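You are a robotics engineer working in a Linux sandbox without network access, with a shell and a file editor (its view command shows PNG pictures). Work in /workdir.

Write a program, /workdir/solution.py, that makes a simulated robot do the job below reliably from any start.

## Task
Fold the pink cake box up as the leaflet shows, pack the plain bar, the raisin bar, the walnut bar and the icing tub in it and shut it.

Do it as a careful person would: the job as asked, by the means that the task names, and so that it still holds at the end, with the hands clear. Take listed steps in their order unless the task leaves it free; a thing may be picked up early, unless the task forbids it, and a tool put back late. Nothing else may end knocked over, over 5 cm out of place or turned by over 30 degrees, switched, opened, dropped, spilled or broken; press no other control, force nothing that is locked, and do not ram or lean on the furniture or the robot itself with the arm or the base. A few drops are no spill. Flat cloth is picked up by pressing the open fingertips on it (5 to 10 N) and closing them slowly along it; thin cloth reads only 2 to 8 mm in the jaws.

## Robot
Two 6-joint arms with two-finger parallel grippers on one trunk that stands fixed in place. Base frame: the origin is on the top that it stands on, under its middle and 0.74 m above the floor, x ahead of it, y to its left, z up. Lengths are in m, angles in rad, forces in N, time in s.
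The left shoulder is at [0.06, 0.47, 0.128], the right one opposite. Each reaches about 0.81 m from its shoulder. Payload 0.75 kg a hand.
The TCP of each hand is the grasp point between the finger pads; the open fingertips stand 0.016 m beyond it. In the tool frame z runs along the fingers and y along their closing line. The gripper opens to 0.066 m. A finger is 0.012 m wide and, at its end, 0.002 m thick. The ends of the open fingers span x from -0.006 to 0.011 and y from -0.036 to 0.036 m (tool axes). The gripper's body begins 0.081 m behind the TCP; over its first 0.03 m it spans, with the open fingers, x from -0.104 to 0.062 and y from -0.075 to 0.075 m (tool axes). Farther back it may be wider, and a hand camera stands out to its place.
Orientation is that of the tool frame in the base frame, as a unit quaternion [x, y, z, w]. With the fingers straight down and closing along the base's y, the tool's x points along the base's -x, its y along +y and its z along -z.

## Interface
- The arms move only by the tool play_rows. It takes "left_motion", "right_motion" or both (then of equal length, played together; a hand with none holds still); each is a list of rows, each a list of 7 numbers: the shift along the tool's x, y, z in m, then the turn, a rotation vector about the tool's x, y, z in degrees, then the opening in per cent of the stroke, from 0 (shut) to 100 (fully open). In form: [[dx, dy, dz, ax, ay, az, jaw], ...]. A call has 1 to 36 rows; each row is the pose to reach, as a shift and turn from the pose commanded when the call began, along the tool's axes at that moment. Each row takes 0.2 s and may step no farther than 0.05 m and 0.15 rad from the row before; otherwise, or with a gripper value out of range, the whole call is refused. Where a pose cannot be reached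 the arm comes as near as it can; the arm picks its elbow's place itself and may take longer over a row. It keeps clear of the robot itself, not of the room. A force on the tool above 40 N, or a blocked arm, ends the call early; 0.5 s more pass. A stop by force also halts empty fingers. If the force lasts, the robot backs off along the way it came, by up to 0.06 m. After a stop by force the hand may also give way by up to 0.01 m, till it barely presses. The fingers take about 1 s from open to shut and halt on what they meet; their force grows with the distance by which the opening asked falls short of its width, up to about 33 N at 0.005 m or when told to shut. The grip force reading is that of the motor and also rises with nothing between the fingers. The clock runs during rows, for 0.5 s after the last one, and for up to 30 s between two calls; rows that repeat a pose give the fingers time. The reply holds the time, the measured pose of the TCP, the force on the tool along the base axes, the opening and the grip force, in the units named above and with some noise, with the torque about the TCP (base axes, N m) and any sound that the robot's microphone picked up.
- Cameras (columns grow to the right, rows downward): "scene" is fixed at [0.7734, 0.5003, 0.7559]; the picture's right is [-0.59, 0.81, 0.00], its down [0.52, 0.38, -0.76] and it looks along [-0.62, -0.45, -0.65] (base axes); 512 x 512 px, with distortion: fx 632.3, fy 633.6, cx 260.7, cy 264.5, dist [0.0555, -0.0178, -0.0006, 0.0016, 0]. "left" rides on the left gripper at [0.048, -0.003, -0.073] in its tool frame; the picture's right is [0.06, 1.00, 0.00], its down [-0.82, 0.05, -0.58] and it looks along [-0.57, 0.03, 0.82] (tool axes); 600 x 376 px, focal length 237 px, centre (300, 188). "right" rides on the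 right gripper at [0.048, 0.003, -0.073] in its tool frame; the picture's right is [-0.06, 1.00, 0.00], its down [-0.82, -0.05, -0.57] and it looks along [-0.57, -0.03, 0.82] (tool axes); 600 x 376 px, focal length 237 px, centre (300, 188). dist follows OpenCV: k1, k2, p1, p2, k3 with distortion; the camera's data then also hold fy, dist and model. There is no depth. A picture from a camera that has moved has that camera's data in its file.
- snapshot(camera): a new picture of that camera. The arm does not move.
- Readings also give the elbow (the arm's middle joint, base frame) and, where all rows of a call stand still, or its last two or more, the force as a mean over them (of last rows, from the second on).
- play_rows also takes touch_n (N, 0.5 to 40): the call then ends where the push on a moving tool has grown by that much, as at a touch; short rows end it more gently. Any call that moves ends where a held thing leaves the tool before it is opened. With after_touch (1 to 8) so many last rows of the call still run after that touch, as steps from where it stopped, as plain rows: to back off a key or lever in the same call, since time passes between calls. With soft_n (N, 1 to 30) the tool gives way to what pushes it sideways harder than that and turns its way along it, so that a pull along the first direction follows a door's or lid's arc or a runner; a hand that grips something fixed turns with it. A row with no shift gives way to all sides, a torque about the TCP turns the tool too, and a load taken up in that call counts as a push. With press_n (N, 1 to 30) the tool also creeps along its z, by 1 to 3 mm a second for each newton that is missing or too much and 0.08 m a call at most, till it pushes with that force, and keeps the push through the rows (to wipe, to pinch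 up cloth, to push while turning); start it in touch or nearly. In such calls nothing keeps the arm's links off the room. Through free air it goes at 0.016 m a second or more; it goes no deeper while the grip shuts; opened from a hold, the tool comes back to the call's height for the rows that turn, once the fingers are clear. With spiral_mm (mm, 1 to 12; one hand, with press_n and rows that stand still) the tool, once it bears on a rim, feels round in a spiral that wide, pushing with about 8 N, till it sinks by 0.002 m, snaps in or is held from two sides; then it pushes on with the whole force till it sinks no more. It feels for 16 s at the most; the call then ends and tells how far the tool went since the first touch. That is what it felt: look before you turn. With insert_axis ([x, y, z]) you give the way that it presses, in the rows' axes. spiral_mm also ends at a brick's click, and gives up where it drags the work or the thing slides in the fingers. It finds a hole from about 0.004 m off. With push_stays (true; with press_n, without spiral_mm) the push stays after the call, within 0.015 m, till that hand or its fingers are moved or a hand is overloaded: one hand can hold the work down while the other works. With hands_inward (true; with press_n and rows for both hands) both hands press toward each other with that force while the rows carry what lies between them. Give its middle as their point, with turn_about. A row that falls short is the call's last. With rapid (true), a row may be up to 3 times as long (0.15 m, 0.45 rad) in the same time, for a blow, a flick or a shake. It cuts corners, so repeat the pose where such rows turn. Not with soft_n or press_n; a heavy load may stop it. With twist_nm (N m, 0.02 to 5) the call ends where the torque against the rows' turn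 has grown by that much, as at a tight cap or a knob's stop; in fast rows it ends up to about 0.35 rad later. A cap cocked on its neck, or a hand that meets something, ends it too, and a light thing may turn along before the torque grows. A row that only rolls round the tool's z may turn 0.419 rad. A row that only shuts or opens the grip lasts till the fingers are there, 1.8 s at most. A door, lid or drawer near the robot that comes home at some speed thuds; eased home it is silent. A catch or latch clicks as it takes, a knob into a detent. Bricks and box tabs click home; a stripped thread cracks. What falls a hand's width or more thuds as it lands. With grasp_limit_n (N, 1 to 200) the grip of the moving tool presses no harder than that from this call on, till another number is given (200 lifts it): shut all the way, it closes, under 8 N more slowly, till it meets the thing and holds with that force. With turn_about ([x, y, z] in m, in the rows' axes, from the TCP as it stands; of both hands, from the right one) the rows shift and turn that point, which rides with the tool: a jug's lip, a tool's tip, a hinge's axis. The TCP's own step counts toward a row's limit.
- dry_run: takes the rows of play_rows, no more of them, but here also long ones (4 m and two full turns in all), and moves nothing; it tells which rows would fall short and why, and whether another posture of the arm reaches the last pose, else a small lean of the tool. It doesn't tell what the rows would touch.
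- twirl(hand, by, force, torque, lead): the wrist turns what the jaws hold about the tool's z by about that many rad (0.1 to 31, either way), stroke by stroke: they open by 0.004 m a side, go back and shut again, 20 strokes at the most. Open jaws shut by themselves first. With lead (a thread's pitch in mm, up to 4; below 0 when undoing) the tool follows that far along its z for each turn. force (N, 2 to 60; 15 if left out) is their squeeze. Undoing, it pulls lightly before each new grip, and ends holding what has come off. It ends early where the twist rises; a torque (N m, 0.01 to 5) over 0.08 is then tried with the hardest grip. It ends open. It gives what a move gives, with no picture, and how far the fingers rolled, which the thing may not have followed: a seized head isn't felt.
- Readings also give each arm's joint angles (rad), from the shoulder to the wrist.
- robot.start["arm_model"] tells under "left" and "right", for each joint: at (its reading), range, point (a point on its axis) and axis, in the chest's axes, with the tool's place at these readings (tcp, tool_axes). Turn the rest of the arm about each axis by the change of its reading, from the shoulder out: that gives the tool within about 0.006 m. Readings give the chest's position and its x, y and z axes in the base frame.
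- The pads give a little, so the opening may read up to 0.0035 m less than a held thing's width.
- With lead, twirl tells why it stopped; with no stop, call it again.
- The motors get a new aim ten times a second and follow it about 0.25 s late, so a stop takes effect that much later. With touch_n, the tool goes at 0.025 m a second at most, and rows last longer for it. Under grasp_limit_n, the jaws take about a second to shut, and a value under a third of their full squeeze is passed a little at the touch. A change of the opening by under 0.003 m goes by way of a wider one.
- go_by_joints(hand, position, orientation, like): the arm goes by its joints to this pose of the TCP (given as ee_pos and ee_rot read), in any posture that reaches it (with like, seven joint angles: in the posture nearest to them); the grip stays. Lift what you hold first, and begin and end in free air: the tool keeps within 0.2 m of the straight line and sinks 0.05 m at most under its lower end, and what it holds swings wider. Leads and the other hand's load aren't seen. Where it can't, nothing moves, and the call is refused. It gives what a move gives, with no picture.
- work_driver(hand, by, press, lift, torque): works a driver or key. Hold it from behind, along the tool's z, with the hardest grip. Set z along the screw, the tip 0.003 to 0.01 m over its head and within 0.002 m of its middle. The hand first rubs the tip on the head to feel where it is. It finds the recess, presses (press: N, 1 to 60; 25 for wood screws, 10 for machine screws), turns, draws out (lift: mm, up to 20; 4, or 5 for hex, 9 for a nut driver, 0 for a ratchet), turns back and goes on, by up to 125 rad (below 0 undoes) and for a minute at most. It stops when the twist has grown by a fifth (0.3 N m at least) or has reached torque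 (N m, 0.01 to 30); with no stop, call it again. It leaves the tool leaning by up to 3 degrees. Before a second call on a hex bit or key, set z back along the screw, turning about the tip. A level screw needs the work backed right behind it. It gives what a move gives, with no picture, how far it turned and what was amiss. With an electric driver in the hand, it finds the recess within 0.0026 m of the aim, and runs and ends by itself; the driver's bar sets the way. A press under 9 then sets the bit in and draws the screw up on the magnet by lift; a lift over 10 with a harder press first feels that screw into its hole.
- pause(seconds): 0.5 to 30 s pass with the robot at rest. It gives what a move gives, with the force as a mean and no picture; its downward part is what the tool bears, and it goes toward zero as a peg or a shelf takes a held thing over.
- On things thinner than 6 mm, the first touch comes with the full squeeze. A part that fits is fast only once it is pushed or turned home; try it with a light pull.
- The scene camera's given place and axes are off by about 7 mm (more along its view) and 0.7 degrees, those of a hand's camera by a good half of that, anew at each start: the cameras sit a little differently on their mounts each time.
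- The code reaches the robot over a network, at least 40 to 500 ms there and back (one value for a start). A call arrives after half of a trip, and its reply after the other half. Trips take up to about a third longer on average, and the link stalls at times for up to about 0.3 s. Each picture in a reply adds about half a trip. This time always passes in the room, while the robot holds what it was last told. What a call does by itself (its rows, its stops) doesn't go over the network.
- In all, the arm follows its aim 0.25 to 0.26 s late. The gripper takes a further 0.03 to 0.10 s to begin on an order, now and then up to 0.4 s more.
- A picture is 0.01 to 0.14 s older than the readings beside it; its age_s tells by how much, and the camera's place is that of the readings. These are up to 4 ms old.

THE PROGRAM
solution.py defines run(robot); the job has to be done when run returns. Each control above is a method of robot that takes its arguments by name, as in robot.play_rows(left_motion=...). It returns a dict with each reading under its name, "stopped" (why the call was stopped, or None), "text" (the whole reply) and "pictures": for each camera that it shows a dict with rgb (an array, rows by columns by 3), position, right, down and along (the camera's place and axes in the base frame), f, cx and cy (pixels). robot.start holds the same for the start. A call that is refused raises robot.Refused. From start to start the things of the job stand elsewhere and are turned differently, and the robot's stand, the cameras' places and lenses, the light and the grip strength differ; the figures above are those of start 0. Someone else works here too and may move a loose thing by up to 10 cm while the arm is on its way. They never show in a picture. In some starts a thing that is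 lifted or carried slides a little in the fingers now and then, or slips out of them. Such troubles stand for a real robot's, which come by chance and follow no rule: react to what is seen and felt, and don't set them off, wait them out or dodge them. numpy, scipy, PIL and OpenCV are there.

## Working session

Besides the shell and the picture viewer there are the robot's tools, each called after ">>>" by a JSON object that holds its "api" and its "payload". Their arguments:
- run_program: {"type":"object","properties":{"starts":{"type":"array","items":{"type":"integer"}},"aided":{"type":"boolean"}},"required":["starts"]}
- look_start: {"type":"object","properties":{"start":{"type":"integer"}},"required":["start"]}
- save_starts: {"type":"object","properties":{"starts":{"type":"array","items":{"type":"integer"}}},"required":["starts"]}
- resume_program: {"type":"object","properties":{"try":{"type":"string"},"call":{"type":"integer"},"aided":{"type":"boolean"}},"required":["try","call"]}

Start 0 reads:
clock: 0.0
left_ee_pos: [0.313, 0.4858, 0.2831]
left_ee_rot: [-0.001, 1.0, 0.001, -0.006]
left_force: [0.3, 0.1, -0.1]
left_torque: [0.01, 0.02, 0.0]
left_width: 0.0662
left_grip_force: 0.0
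left_joint angles: [-0.061, -0.326, 0.0, 1.724, -0.002, 1.756, -0.061]
left_elbow: [0.0197, 0.4676, 0.4315]
right_ee_pos: [0.3954, -0.4697, 0.2031]
right_ee_rot: [-0.002, 1.0, -0.001, -0.007]
right_force: [1.0, -0.4, 0.1]
right_torque: [-0.01, -0.01, -0.01]
right_width: 0.0661
right_grip_force: 0.1
right_joint angles: [0.002, -0.066, 0.0, 1.731, -0.002, 1.491, -0.003]
right_elbow: [0.1014, -0.468, 0.4341]
chest position: [0.0001, 0.0, 0.128]
chest axes: [[1.0, 0.0, 0.0], [0.0, 1.0, 0.0], [0.0, 0.0, 1.0]]
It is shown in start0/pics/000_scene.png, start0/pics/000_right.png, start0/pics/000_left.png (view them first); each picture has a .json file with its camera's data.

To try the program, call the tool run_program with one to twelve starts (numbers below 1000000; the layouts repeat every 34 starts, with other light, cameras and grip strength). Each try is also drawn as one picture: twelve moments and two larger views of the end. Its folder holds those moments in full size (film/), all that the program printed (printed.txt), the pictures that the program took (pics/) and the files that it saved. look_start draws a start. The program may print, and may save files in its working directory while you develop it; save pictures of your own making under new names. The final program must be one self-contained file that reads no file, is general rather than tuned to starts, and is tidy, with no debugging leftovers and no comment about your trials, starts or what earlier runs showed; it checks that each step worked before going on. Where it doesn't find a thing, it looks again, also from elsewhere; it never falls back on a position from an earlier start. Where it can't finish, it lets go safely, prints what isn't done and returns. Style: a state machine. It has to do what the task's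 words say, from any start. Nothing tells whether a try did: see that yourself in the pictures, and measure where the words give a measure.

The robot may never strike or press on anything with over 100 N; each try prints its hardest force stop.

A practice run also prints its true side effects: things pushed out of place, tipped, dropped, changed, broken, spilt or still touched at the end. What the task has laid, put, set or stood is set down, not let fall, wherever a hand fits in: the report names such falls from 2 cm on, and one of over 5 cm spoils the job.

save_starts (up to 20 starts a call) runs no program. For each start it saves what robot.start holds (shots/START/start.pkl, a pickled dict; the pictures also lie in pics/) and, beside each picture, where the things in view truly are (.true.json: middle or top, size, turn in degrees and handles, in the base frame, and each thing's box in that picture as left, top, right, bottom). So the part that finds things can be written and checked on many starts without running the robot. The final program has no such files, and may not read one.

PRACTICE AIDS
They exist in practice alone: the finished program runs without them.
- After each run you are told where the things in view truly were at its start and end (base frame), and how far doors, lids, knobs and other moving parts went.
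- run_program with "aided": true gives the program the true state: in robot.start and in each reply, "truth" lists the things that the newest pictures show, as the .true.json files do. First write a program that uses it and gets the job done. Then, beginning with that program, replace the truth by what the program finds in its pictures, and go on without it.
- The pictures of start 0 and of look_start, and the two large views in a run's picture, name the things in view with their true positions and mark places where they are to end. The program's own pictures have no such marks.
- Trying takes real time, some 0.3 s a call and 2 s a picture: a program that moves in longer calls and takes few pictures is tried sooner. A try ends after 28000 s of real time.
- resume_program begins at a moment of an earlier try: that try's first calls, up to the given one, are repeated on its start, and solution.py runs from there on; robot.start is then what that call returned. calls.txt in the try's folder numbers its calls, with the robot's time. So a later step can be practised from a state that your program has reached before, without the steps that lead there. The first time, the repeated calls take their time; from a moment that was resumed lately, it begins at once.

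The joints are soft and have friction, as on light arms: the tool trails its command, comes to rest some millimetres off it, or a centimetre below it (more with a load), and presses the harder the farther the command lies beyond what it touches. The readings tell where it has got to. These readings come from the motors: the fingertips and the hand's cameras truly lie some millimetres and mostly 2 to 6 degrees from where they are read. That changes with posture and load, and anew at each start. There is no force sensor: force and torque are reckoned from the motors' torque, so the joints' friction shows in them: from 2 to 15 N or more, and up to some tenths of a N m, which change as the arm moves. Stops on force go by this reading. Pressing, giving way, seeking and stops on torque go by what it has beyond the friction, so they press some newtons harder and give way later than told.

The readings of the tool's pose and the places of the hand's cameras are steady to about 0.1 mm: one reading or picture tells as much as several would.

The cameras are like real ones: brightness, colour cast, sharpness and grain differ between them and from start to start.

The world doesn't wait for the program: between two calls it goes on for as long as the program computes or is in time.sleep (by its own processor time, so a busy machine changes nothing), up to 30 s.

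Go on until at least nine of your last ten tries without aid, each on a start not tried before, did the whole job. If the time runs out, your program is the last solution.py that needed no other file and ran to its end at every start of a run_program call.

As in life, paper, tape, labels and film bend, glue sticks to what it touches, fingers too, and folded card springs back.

```bash
cd /workdir; ls -laR . | head -100; nproc; free -g; python3 -V
```

```text
.:
total 16
drwxr-xr-x  4 agent agent 4096 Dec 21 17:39 .
drwxr-xr-x 22 root  root  4096 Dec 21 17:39 ..
drwxr-xr-x  2 agent agent 4096 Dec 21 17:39 pics
drwxr-xr-x  3 agent agent 4096 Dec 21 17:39 start0

./pics:
total 8
drwxr-xr-x 2 agent agent 4096 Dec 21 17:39 .
drwxr-xr-x 4 agent agent 4096 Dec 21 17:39 ..

./start0:
total 12
drwxr-xr-x 3 agent agent 4096 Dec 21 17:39 .
drwxr-xr-x 4 agent agent 4096 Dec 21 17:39 ..
drwxr-xr-x 2 agent agent 4096 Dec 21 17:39 pics

./start0/pics:
total 892
drwxr-xr-x 2 agent agent   4096 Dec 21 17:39 .
drwxr-xr-x 3 agent agent   4096 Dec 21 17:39 ..
-rw-r--r-- 1 agent agent    197 Jan  1  1970 000_left.json
-rw-r--r-- 1 agent agent 264037 Jan  1  1970 000_left.png
-rw-r--r-- 1 agent agent    199 Jan  1  1970 000_right.json
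-rw-r--r-- 1 agent agent 260390 Jan  1  1970 000_right.png
-rw-r--r-- 1 agent agent    276 Jan  1  1970 000_scene.json
-rw-r--r-- 1 agent agent 362889 Jan  1  1970 000_scene.png
2
               total        used        free      shared  buff/cache   available
Mem:               3           0           3           0           0           3
Swap:              0           0           0
Python 3.13.15
```

View /workdir/start0/pics/000_scene.png

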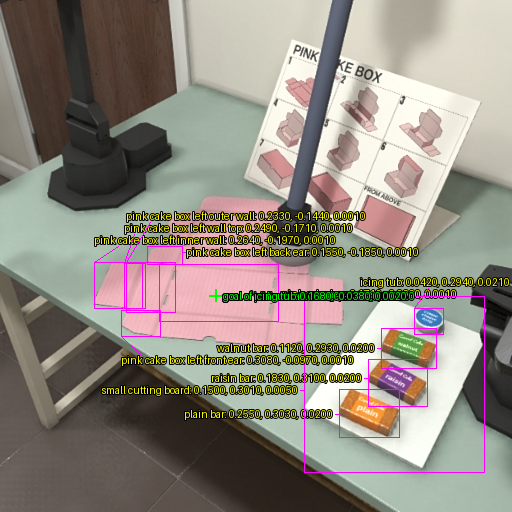

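View /workdir/start0/pics/000_right.png

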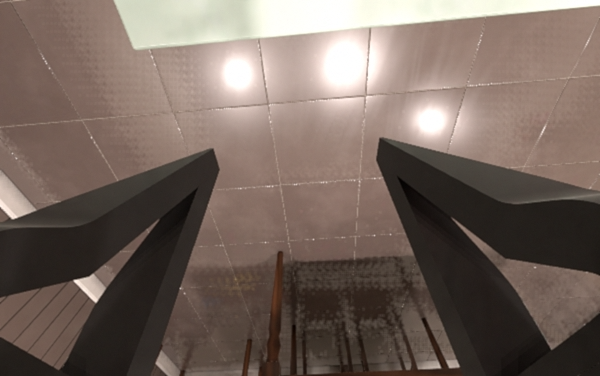

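View /workdir/start0/pics/000_left.png

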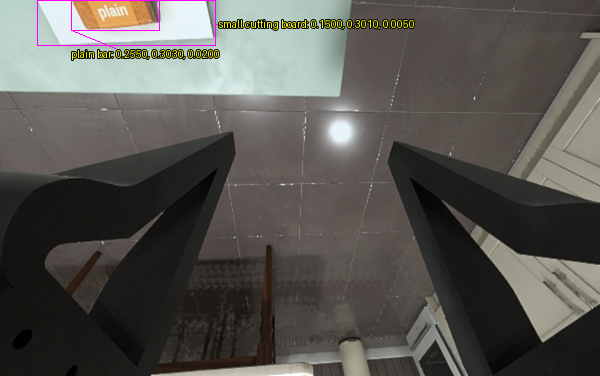

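>>> {"api": "save_starts", "payload": {"starts": [0,1,2,3,4,5,6,7,8,9,10,11,12,13,14,15,16,17,18,19]}}

```text
shots/0: start.pkl, pics/000_scene.true.json, pics/000_right.true.json, pics/000_left.true.json
shots/1: start.pkl, pics/000_scene.true.json, pics/000_right.true.json, pics/000_left.true.json
shots/2: start.pkl, pics/000_scene.true.json, pics/000_right.true.json, pics/000_left.true.json
shots/3: start.pkl, pics/000_scene.true.json, pics/000_right.true.json, pics/000_left.true.json
shots/4: start.pkl, pics/000_scene.true.json, pics/000_right.true.json, pics/000_left.true.json
shots/5: start.pkl, pics/000_scene.true.json, pics/000_right.true.json, pics/000_left.true.json
shots/6: start.pkl, pics/000_scene.true.json, pics/000_right.true.json, pics/000_left.true.json
shots/7: start.pkl, pics/000_scene.true.json, pics/000_right.true.json, pics/000_left.true.json
shots/8: start.pkl, pics/000_scene.true.json, pics/000_right.true.json, pics/000_left.true.json
shots/9: start.pkl, pics/000_scene.true.json, pics/000_right.true.json, pics/000_left.true.json
shots/10: start.pkl, pics/000_scene.true.json, pics/000_right.true.json, pics/000_left.true.json
shots/11: start.pkl, pics/000_scene.true.json, pics/000_right.true.json, pics/000_left.true.json
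shots/12: start.pkl, pics/000_scene.true.json, pics/000_right.true.json, pics/000_left.true.json
shots/13: start.pkl, pics/000_scene.true.json, pics/000_right.true.json, pics/000_left.true.json
shots/14: start.pkl, pics/000_scene.true.json, pics/000_right.true.json, pics/000_left.true.json
shots/15: start.pkl, pics/000_scene.true.json, pics/000_right.true.json, pics/000_left.true.json
shots/16: start.pkl, pics/000_scene.true.json, pics/000_right.true.json, pics/000_left.true.json
shots/17: start.pkl, pics/000_scene.true.json, pics/000_right.true.json, pics/000_left.true.json
shots/18: start.pkl, pics/000_scene.true.json, pics/000_right.true.json, pics/000_left.true.json
shots/19: start.pkl, pics/000_scene.true.json, pics/000_right.true.json, pics/000_left.true.json
```

```bash
cd /workdir; cat start0/pics/*.json; pip list 2>/dev/null
```

```text
{"position": [0.2659, 0.4825, 0.3571], "right": [-0.0622, 0.998, -0.0003], "down": [0.8226, 0.0515, 0.5662], "along": [0.5651, 0.035, -0.8242], "f": 236.9, "cx": 300.0, "cy": 188.0, "age_s": 0.085}{"position": [0.3494, -0.4675, 0.2766], "right": [0.0544, 0.9985, -0.0044], "down": [0.8244, -0.0424, 0.5645], "along": [0.5635, -0.0344, -0.8255], "f": 236.9, "cx": 300.0, "cy": 188.0, "age_s": 0.1}{"position": [0.7734, 0.5003, 0.7559], "right": [-0.5889, 0.8082, 0.0], "down": [0.5228, 0.381, -0.7626], "along": [-0.6163, -0.4491, -0.6469], "f": 632.3, "cx": 260.7, "cy": 264.5, "fy": 633.6, "dist": [0.0555, -0.0178, -0.0006, 0.0016, 0], "model": "radial", "age_s": 0.081}
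```

```bash
cd /workdir; ls -R shots/0; for f in shots/0/pics/*.true.json; do echo $f; cat $f; echo; done; python3 -c "
import pickle
d=pickle.load(open('shots/0/start.pkl','rb'))
for k,v in d.items():
    if k=='pictures':
        for c,p in v.items(): print(c,{a:(b if a!='rgb' else b.shape) for a,b in p.items()})
    else: print(k,':',v)
"; python3 -c "
import numpy, scipy, cv2, PIL
print(numpy.__version__, scipy.__version__, cv2.__version__, PIL.__version__)
"; python3 -c "import matplotlib; print(matplotlib.__version__)"; python3 -c "import mujoco"
```

```text
shots/0:
pics
start.pkl

shots/0/pics:
000_left.json
000_left.png
000_left.true.json
000_right.json
000_right.png
000_right.true.json
000_scene.json
000_scene.png
000_scene.true.json
shots/0/pics/000_left.true.json
{"time_s": 0.0, "things": [{"name": "pink cake box", "centre": [0.171, -0.036, 0.001], "size": [0.191, 0.122, 0.002], "yaw": 120.0, "tilt": 0, "foot_top_z": [0.0, 0.002]}, {"name": "plain bar", "centre": [0.255, 0.303, 0.02], "size": [0.075, 0.04, 0.02], "yaw": 97.0, "tilt": 0, "foot_top_z": [0.01, 0.03], "box": [71, 0, 159, 30]}, {"name": "pink cake box inside", "top": [0.168, -0.038, 0.002], "size": [0.152, 0.096], "yaw": 120.0}, {"name": "raisin bar", "centre": [0.183, 0.31, 0.02], "size": [0.075, 0.04, 0.02], "yaw": 89.0, "tilt": 0, "foot_top_z": [0.01, 0.03]}, {"name": "walnut bar", "centre": [0.112, 0.293, 0.02], "size": [0.075, 0.04, 0.02], "yaw": 98.0, "tilt": 0, "foot_top_z": [0.01, 0.03]}, {"name": "icing tub", "centre": [0.042, 0.294, 0.021], "size": [0.046, 0.046, 0.021], "yaw": 94.0, "tilt": 0, "foot_top_z": [0.01, 0.031]}, {"name": "pink cake box left inner wall", "centre": [0.264, -0.197, 0.001], "handles": [[0.274, -0.215, 0.001]], "moves": "turns", "axis": [-0.87, -0.5, 0.0], "pivot":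 [0.25, -0.173, 0.001], "now": 0.0, "shut_open": [90.0, 0.0]}, {"name": "small cutting board", "centre": [0.15, 0.301, 0.005], "size": [0.18, 0.28, 0.01], "yaw": 94.0, "tilt": 0, "foot_top_z": [0.0, 0.01], "box": [37, 0, 215, 45]}, {"name": "pink cake box left wall top", "centre": [0.249, -0.171, 0.001], "moves": "turns", "axis": [-0.87, -0.5, 0.0], "pivot": [0.247, -0.169, 0.001], "now": 0.0, "shut_open": [90.0, 0.0]}, {"name": "pink cake box left outer wall", "centre": [0.233, -0.144, 0.001], "moves": "turns", "axis": [-0.87, -0.5, 0.0], "pivot": [0.219, -0.119, 0.001], "now": 0.0, "shut_open": [90.0, 0.0]}, {"name": "pink cake box left back ear", "centre": [0.155, -0.185, 0.001], "handles": [[0.169, -0.202, 0.001]], "moves": "turns", "axis": [-0.87, -0.5, 0.0], "pivot": [0.14, -0.162, 0.001], "now": 0.0, "shut_open": [90.0, 0.0]}, {"name": "pink cake box left front ear", "centre": [0.308, -0.097, 0.001], "handles": [[0.315, -0.118, 0.001]], "moves": "turns", "axis": [-0.87, -0.5, 0.0], "pivot": [0.296, -0.072, 0.001], "now": -0.0, "shut_open": [90.0, 0.0]}]}
shots/0/pics/000_right.true.json
{"time_s": 0.0, "things": [{"name": "pink cake box", "centre": [0.171, -0.036, 0.001], "size": [0.191, 0.122, 0.002], "yaw": 120.0, "tilt": 0, "foot_top_z": [0.0, 0.002]}, {"name": "plain bar", "centre": [0.255, 0.303, 0.02], "size": [0.075, 0.04, 0.02], "yaw": 97.0, "tilt": 0, "foot_top_z": [0.01, 0.03]}, {"name": "pink cake box inside", "top": [0.168, -0.038, 0.002], "size": [0.152, 0.096], "yaw": 120.0}, {"name": "raisin bar", "centre": [0.183, 0.31, 0.02], "size": [0.075, 0.04, 0.02], "yaw": 89.0, "tilt": 0, "foot_top_z": [0.01, 0.03]}, {"name": "walnut bar", "centre": [0.112, 0.293, 0.02], "size": [0.075, 0.04, 0.02], "yaw": 98.0, "tilt": 0, "foot_top_z": [0.01, 0.03]}, {"name":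 "icing tub", "centre": [0.042, 0.294, 0.021], "size": [0.046, 0.046, 0.021], "yaw": 94.0, "tilt": 0, "foot_top_z": [0.01, 0.031]}, {"name": "pink cake box left inner wall", "centre": [0.264, -0.197, 0.001], "handles": [[0.274, -0.215, 0.001]], "moves": "turns", "axis": [-0.87, -0.5, 0.0], "pivot": [0.25, -0.173, 0.001], "now": 0.0, "shut_open": [90.0, 0.0]}, {"name": "small cutting board", "centre": [0.15, 0.301, 0.005], "size": [0.18, 0.28, 0.01], "yaw": 94.0, "tilt": 0, "foot_top_z": [0.0, 0.01]}, {"name": "pink cake box left wall top", "centre": [0.249, -0.171, 0.001], "moves": "turns", "axis": [-0.87, -0.5, 0.0], "pivot": [0.247, -0.169, 0.001], "now": 0.0, "shut_open": [90.0, 0.0]}, {"name": "pink cake box left outer wall", "centre": [0.233, -0.144, 0.001], "moves": "turns", "axis": [-0.87, -0.5, 0.0], "pivot": [0.219, -0.119, 0.001], "now": 0.0, "shut_open": [90.0, 0.0]}, {"name": "pink cake box left back ear", "centre": [0.155, -0.185, 0.001], "handles": [[0.169, -0.202, 0.001]], "moves": "turns", "axis": [-0.87, -0.5, 0.0], "pivot": [0.14, -0.162, 0.001], "now": 0.0, "shut_open": [90.0, 0.0]}, {"name": "pink cake box left front ear", "centre": [0.308, -0.097, 0.001], "handles": [[0.315, -0.118, 0.001]], "moves": "turns", "axis": [-0.87, -0.5, 0.0], "pivot": [0.296, -0.072, 0.001], "now": -0.0, "shut_open": [90.0, 0.0]}]}
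shots/0/pics/000_scene.true.json
{"time_s": 0.0, "things": [{"name": "pink cake box", "centre": [0.171, -0.036, 0.001], "size": [0.191, 0.122, 0.002], "yaw": 120.0, "tilt": 0, "foot_top_z": [0.0, 0.002], "box": [159, 264, 278, 321]}, {"name": "plain bar", "centre": [0.255, 0.303, 0.02], "size": [0.075, 0.04, 0.02], "yaw": 97.0, "tilt": 0, "foot_top_z": [0.01, 0.03], "box": [339, 389, 399, 437]}, {"name": "pink cake box inside", "top": [0.168, -0.038, 0.002], "size": [0.152, 0.096], "yaw": 120.0}, {"name": "raisin bar", "centre": [0.183, 0.31, 0.02], "size": [0.075, 0.04, 0.02], "yaw": 89.0, "tilt": 0, "foot_top_z": [0.01, 0.03], "box": [368, 359, 427, 406]}, {"name": "walnut bar", "centre": [0.112, 0.293, 0.02], "size": [0.075, 0.04, 0.02], "yaw": 98.0, "tilt": 0, "foot_top_z": [0.01, 0.03], "box": [381, 328, 436, 368]}, {"name": "icing tub", "centre": [0.042, 0.294, 0.021], "size": [0.046, 0.046, 0.021], "yaw": 94.0, "tilt": 0, "foot_top_z": [0.01, 0.031], "box": [414, 308, 443, 334]}, {"name": "pink cake box left inner wall", "centre": [0.264, -0.197, 0.001], "handles": [[0.274, -0.215, 0.001]], "moves": "turns", "axis": [-0.87, -0.5, 0.0], "pivot": [0.25, -0.173, 0.001], "now": 0.0, "shut_open": [90.0, 0.0], "box": [94, 262, 142, 308]}, {"name": "small cutting board", "centre": [0.15, 0.301, 0.005], "size": [0.18, 0.28, 0.01], "yaw": 94.0, "tilt": 0, "foot_top_z": [0.0, 0.01], "box": [304, 296, 484, 472]}, {"name": "pink cake box left wall top", "centre": [0.249, -0.171, 0.001], "moves": "turns", "axis": [-0.87, -0.5, 0.0], "pivot": [0.247, -0.169, 0.001], "now": 0.0, "shut_open": [90.0, 0.0], "box": [124, 263, 145, 308]}, {"name": "pink cake box left outer wall", "centre": [0.233, -0.144, 0.001], "moves": "turns", "axis": [-0.87, -0.5, 0.0], "pivot": [0.219, -0.119,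 0.001], "now": 0.0, "shut_open": [90.0, 0.0], "box": [126, 262, 175, 312]}, {"name": "pink cake box left back ear", "centre": [0.155, -0.185, 0.001], "handles": [[0.169, -0.202, 0.001]], "moves": "turns", "axis": [-0.87, -0.5, 0.0], "pivot": [0.14, -0.162, 0.001], "now": 0.0, "shut_open": [90.0, 0.0], "box": [147, 246, 182, 264]}, {"name": "pink cake box left front ear", "centre": [0.308, -0.097, 0.001], "handles": [[0.315, -0.118, 0.001]], "moves": "turns", "axis": [-0.87, -0.5, 0.0], "pivot": [0.296, -0.072, 0.001], "now": -0.0, "shut_open": [90.0, 0.0], "box": [121, 310, 160, 336]}]}
stopped : None
text : clock: 0.0
left_ee_pos: [0.313, 0.4858, 0.2831]
left_ee_rot: [-0.001, 1.0, 0.001, -0.006]
left_force: [0.3, 0.1, -0.1]
left_torque: [0.01, 0.02, 0.0]
left_width: 0.0662
left_grip_force: 0.0
left_joint angles: [-0.061, -0.326, 0.0, 1.724, -0.002, 1.756, -0.061]
left_elbow: [0.0197, 0.4676, 0.4315]
right_ee_pos: [0.3954, -0.4697, 0.2031]
right_ee_rot: [-0.002, 1.0, -0.001, -0.007]
right_force: [1.0, -0.4, 0.1]
right_torque: [-0.01, -0.01, -0.01]
right_width: 0.0661
right_grip_force: 0.1
right_joint angles: [0.002, -0.066, 0.0, 1.731, -0.002, 1.491, -0.003]
right_elbow: [0.1014, -0.468, 0.4341]
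chest position: [0.0001, 0.0, 0.128]
chest axes: [[1.0, 0.0, 0.0], [0.0, 1.0, 0.0], [0.0, 0.0, 1.0]]
clock : 0.0
left_ee_pos : [0.313, 0.4858, 0.2831]
left_ee_rot : [-0.001, 1.0, 0.001, -0.006]
left_force : [0.3, 0.1, -0.1]
left_torque : [0.01, 0.02, 0.0]
left_width : 0.0662
left_grip_force : 0.0
left_joint angles : [-0.061, -0.326, 0.0, 1.724, -0.002, 1.756, -0.061]
left_elbow : [0.0197, 0.4676, 0.4315]
right_ee_pos : [0.3954, -0.4697, 0.2031]
right_ee_rot : [-0.002, 1.0, -0.001, -0.007]
right_force : [1.0, -0.4, 0.1]
right_torque : [-0.01, -0.01, -0.01]
right_width : 0.0661
right_grip_force : 0.1
right_joint angles : [0.002, -0.066, 0.0, 1.731, -0.002, 1.491, -0.003]
right_elbow : [0.1014, -0.468, 0.4341]
chest position : [0.0001, 0.0, 0.128]
chest axes : [[1.0, 0.0, 0.0], [0.0, 1.0, 0.0], [0.0, 0.0, 1.0]]
scene {'position': array([0.7734, 0.5003, 0.7559]), 'right': array([-0.5889,  0.8082,  0.    ]), 'down': array([ 0.5228,  0.381 , -0.7626]), 'along': array([-0.6163, -0.4491, -0.6469]), 'f': 632.3, 'cx': 260.7, 'cy': 264.5, 'fy': 633.6, 'dist': array([ 0.0555, -0.0178, -0.0006,  0.0016,  0.    ]), 'model': 'radial', 'age_s': 0.081, 'rgb': (512, 512, 3)}
right {'position': array([ 0.3494, -0.4675,  0.2766]), 'right': array([ 0.0544,  0.9985, -0.0044]), 'down': array([ 0.8244, -0.0424,  0.5645]), 'along': array([ 0.5635, -0.0344, -0.8255]), 'f': 236.9, 'cx': 300.0, 'cy': 188.0, 'age_s': 0.1, 'rgb': (376, 600, 3)}
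left {'position': array([0.2659, 0.4825, 0.3571]), 'right': array([-6.22e-02,  9.98e-01, -3.00e-04]), 'down': array([0.8226, 0.0515, 0.5662]), 'along': array([ 0.5651,  0.035 , -0.8242]), 'f': 236.9, 'cx': 300.0, 'cy': 188.0, 'age_s': 0.085, 'rgb': (376, 600, 3)}
arm_model : {'left': {'at': [-0.06126, -0.32568, 0.0, 1.72351, -0.00192, 1.75598, -0.06109], 'range': [[-3.05433, 3.05433], [-1.81514, 1.22173], [0.0, 0.0], [0.03491, 3.10669], [-3.05433, 3.05433], [-1.8326, 2.19911], [-3.05433, 3.05433]], 'point': [[0.06, 0.47, -0.048], [0.06, 0.47, 0.0], [0.06, 0.47, 0.0], [0.0205, 0.4676, 0.3033], [0.2172, 0.4797, 0.3377], [0.3155, 0.4857, 0.3549], [0.3142, 0.4858, 0.2502]], 'axis': [[0.0, 0.0, -1.0], [-0.0613, 0.9981, 0.0], [0.0, 0.0, 0.0], [-0.0613, 0.9981, 0.0], [-0.9832, -0.0604, -0.172], [-0.0616, 0.9981, 0.0019], [0.0124, -0.0011, 0.9999]], 'slides': [False, False, False, False, False, False, False], 'tcp': [0.3131, 0.4859, 0.1552], 'tool_axes': [[-0.9999, -0.0013, 0.0116], [-0.0013, 1.0, 0.0011], [-0.0116, 0.0011, -0.9999]]}, 'right': {'at': [0.00157, -0.06562, 0.0, 1.73137, -0.00157, 1.49051, -0.00314], 'range': [[-3.05433, 3.05433], [-1.81514, 1.22173], [0.0, 0.0], [0.03491, 3.10669], [-3.05433, 3.05433], [-1.8326, 2.19911], [-3.05433, 3.05433]], 'point': [[0.06, -0.47, -0.048], [0.06, -0.47, 0.0], [0.06, -0.47, 0.0], [0.0998, -0.4699, 0.3033], [0.2989, -0.4696, 0.2843], [0.3984, -0.4695, 0.2748], [0.3969, -0.4696, 0.1701]], 'axis': [[0.0, 0.0, 1.0], [-0.0016, 1.0, 0.0], [0.0, 0.0, 0.0], [-0.0016, 1.0, 0.0], [0.9955, 0.0015, -0.0949], [-0.0017, 1.0, -0.0016], [-0.0148, -0.0017, -0.9999]], 'slides': [False, False, False, False, False, False, False], 'tcp': [0.3955, -0.4698, 0.0751], 'tool_axes': [[-0.9999, -0.004, 0.014], [-0.0041, 1.0, -0.0016], [-0.014, -0.0016, -0.9999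]]}}
2.3.5 1.16.1 4.12.0 12.3.0Traceback (most recent call last):
  File "<string>", line 1, in <module>
    import matplotlib; print(matplotlib.__version__)
    ^^^^^^^^^^^^^^^^^
ModuleNotFoundError: No module named 'matplotlib'
```

```bash
cd /workdir; python3 -c "import mujoco; print(mujoco.__version__)"; python3 - <<'E'
import importlib.metadata as m
print(sorted((d.metadata['Name'],d.version) for d in m.distributions()))
E
mkdir -p v; python3 - <<'E'
import cv2,numpy as np
ims=[cv2.imread(f'/workdir/shots/{i}/pics/000_scene.png') for i in range(20)]
for k in range(2):
    sub=ims[k*9:k*9+9]
    cv2.imwrite(f'/workdir/v/m{k}.png',np.vstack([np.hstack(sub[r*3:r*3+3]) for r in range(3)]))
cv2.imwrite('/workdir/v/s0.png',cv2.resize(ims[0],None,fx=3,fy=3,interpolation=cv2.INTER_CUBIC))
E
```

```text
3.10.0
[('PyOpenGL', '3.1.10'), ('absl-py', '2.2.2'), ('etils', '1.12.0'), ('fsspec', '2024.12.0'), ('glfw', '2.10.0'), ('importlib_resources', '6.4.4'), ('mujoco', '3.10.0'), ('numpy', '2.3.5'), ('opencv-python-headless', '4.12.0.88'), ('pillow', '12.3.0'), ('scipy', '1.16.1'), ('typing_extensions', '4.15.0'), ('zipp', '3.21.0')]
```

View /workdir/v/s0.png

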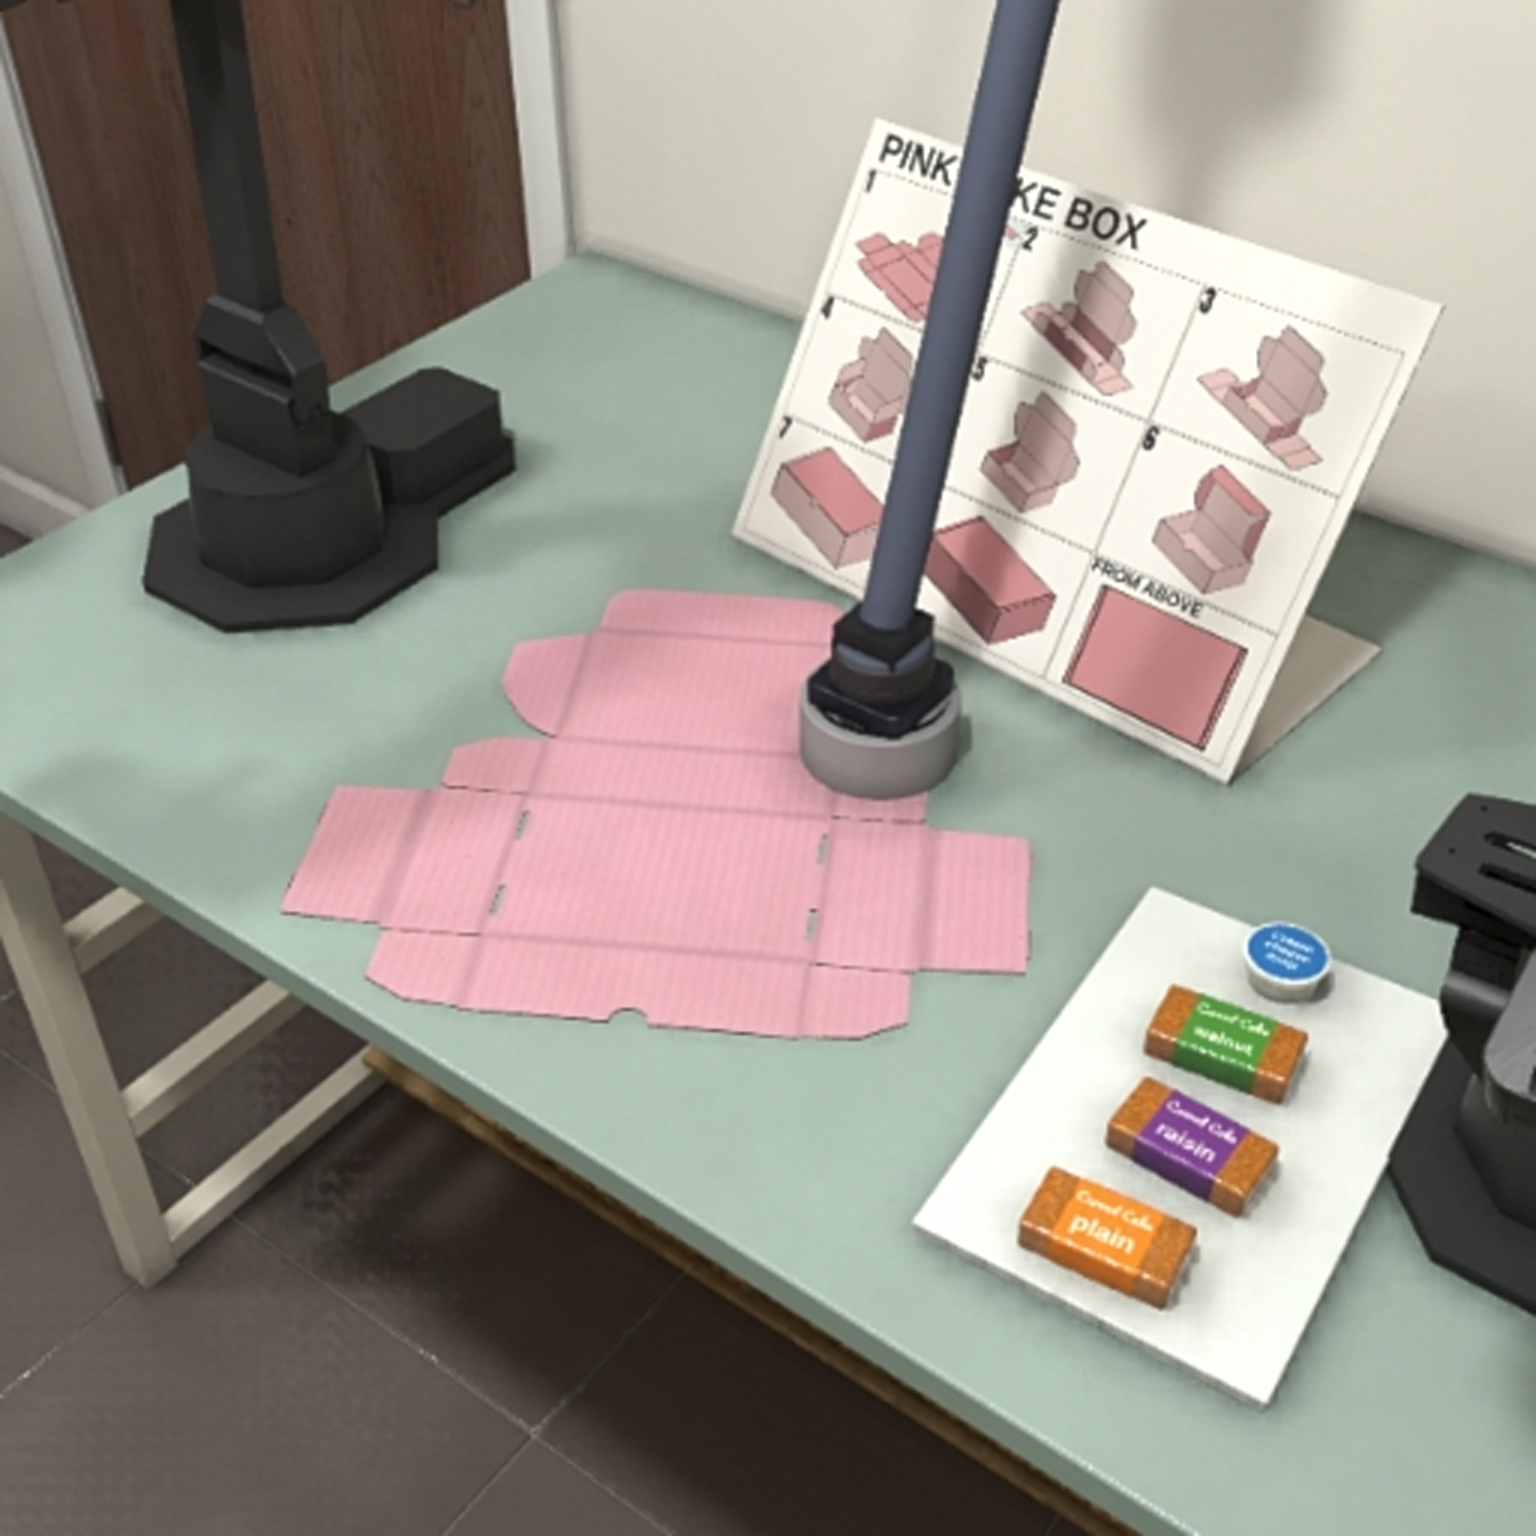

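View /workdir/v/m0.png

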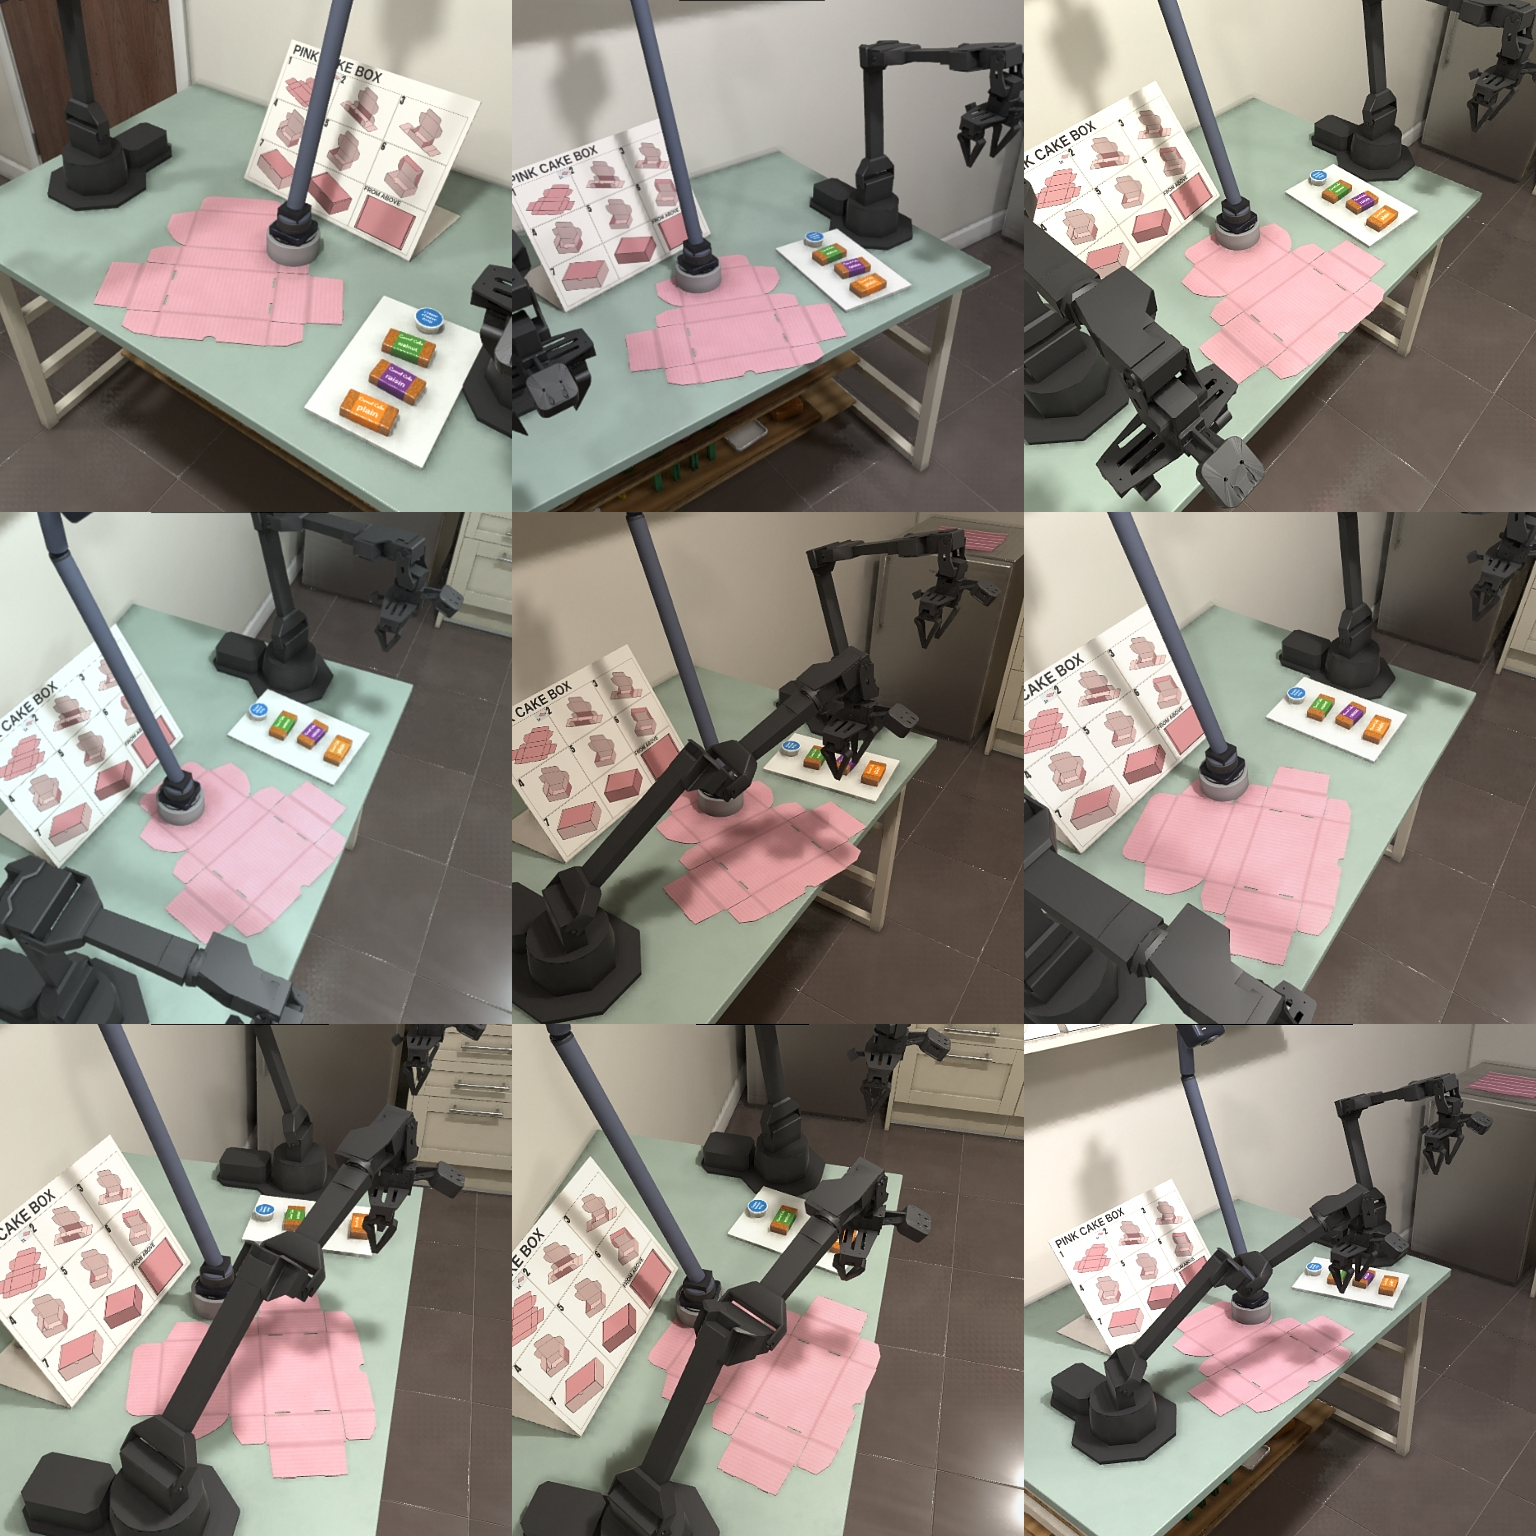

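View /workdir/v/m1.png

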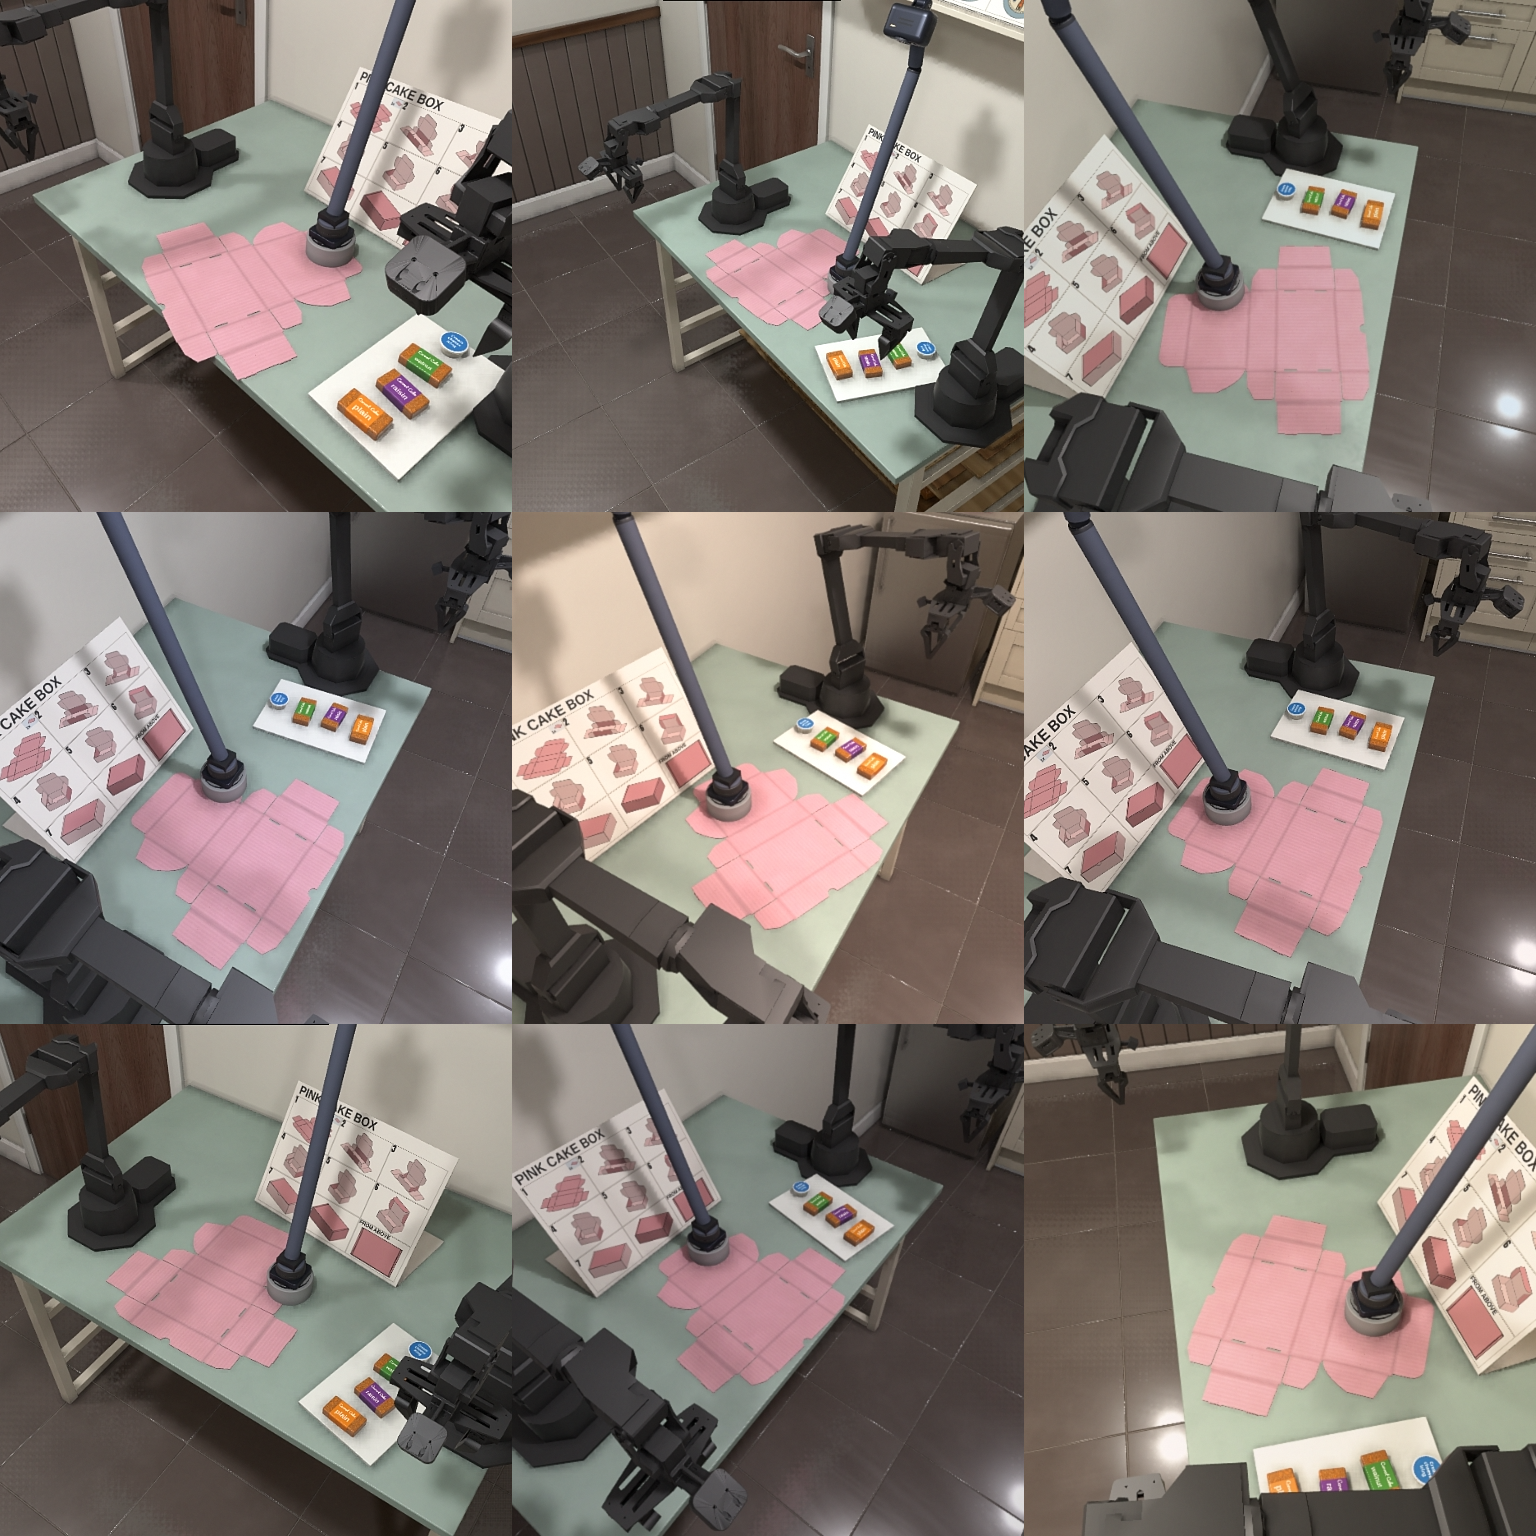

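>>> {"api": "save_starts", "payload": {"starts": [20,21,22,23,24,25,26,27,28,29,30,31,32,33]}}

```text
shots/20: start.pkl, pics/000_scene.true.json, pics/000_right.true.json, pics/000_left.true.json
shots/21: start.pkl, pics/000_scene.true.json, pics/000_right.true.json, pics/000_left.true.json
shots/22: start.pkl, pics/000_scene.true.json, pics/000_right.true.json, pics/000_left.true.json
shots/23: start.pkl, pics/000_scene.true.json, pics/000_right.true.json, pics/000_left.true.json
shots/24: start.pkl, pics/000_scene.true.json, pics/000_right.true.json, pics/000_left.true.json
shots/25: start.pkl, pics/000_scene.true.json, pics/000_right.true.json, pics/000_left.true.json
shots/26: start.pkl, pics/000_scene.true.json, pics/000_right.true.json, pics/000_left.true.json
shots/27: start.pkl, pics/000_scene.true.json, pics/000_right.true.json, pics/000_left.true.json
shots/28: start.pkl, pics/000_scene.true.json, pics/000_right.true.json, pics/000_left.true.json
shots/29: start.pkl, pics/000_scene.true.json, pics/000_right.true.json, pics/000_left.true.json
shots/30: start.pkl, pics/000_scene.true.json, pics/000_right.true.json, pics/000_left.true.json
shots/31: start.pkl, pics/000_scene.true.json, pics/000_right.true.json, pics/000_left.true.json
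shots/32: start.pkl, pics/000_scene.true.json, pics/000_right.true.json, pics/000_left.true.json
shots/33: start.pkl, pics/000_scene.true.json, pics/000_right.true.json, pics/000_left.true.json
```

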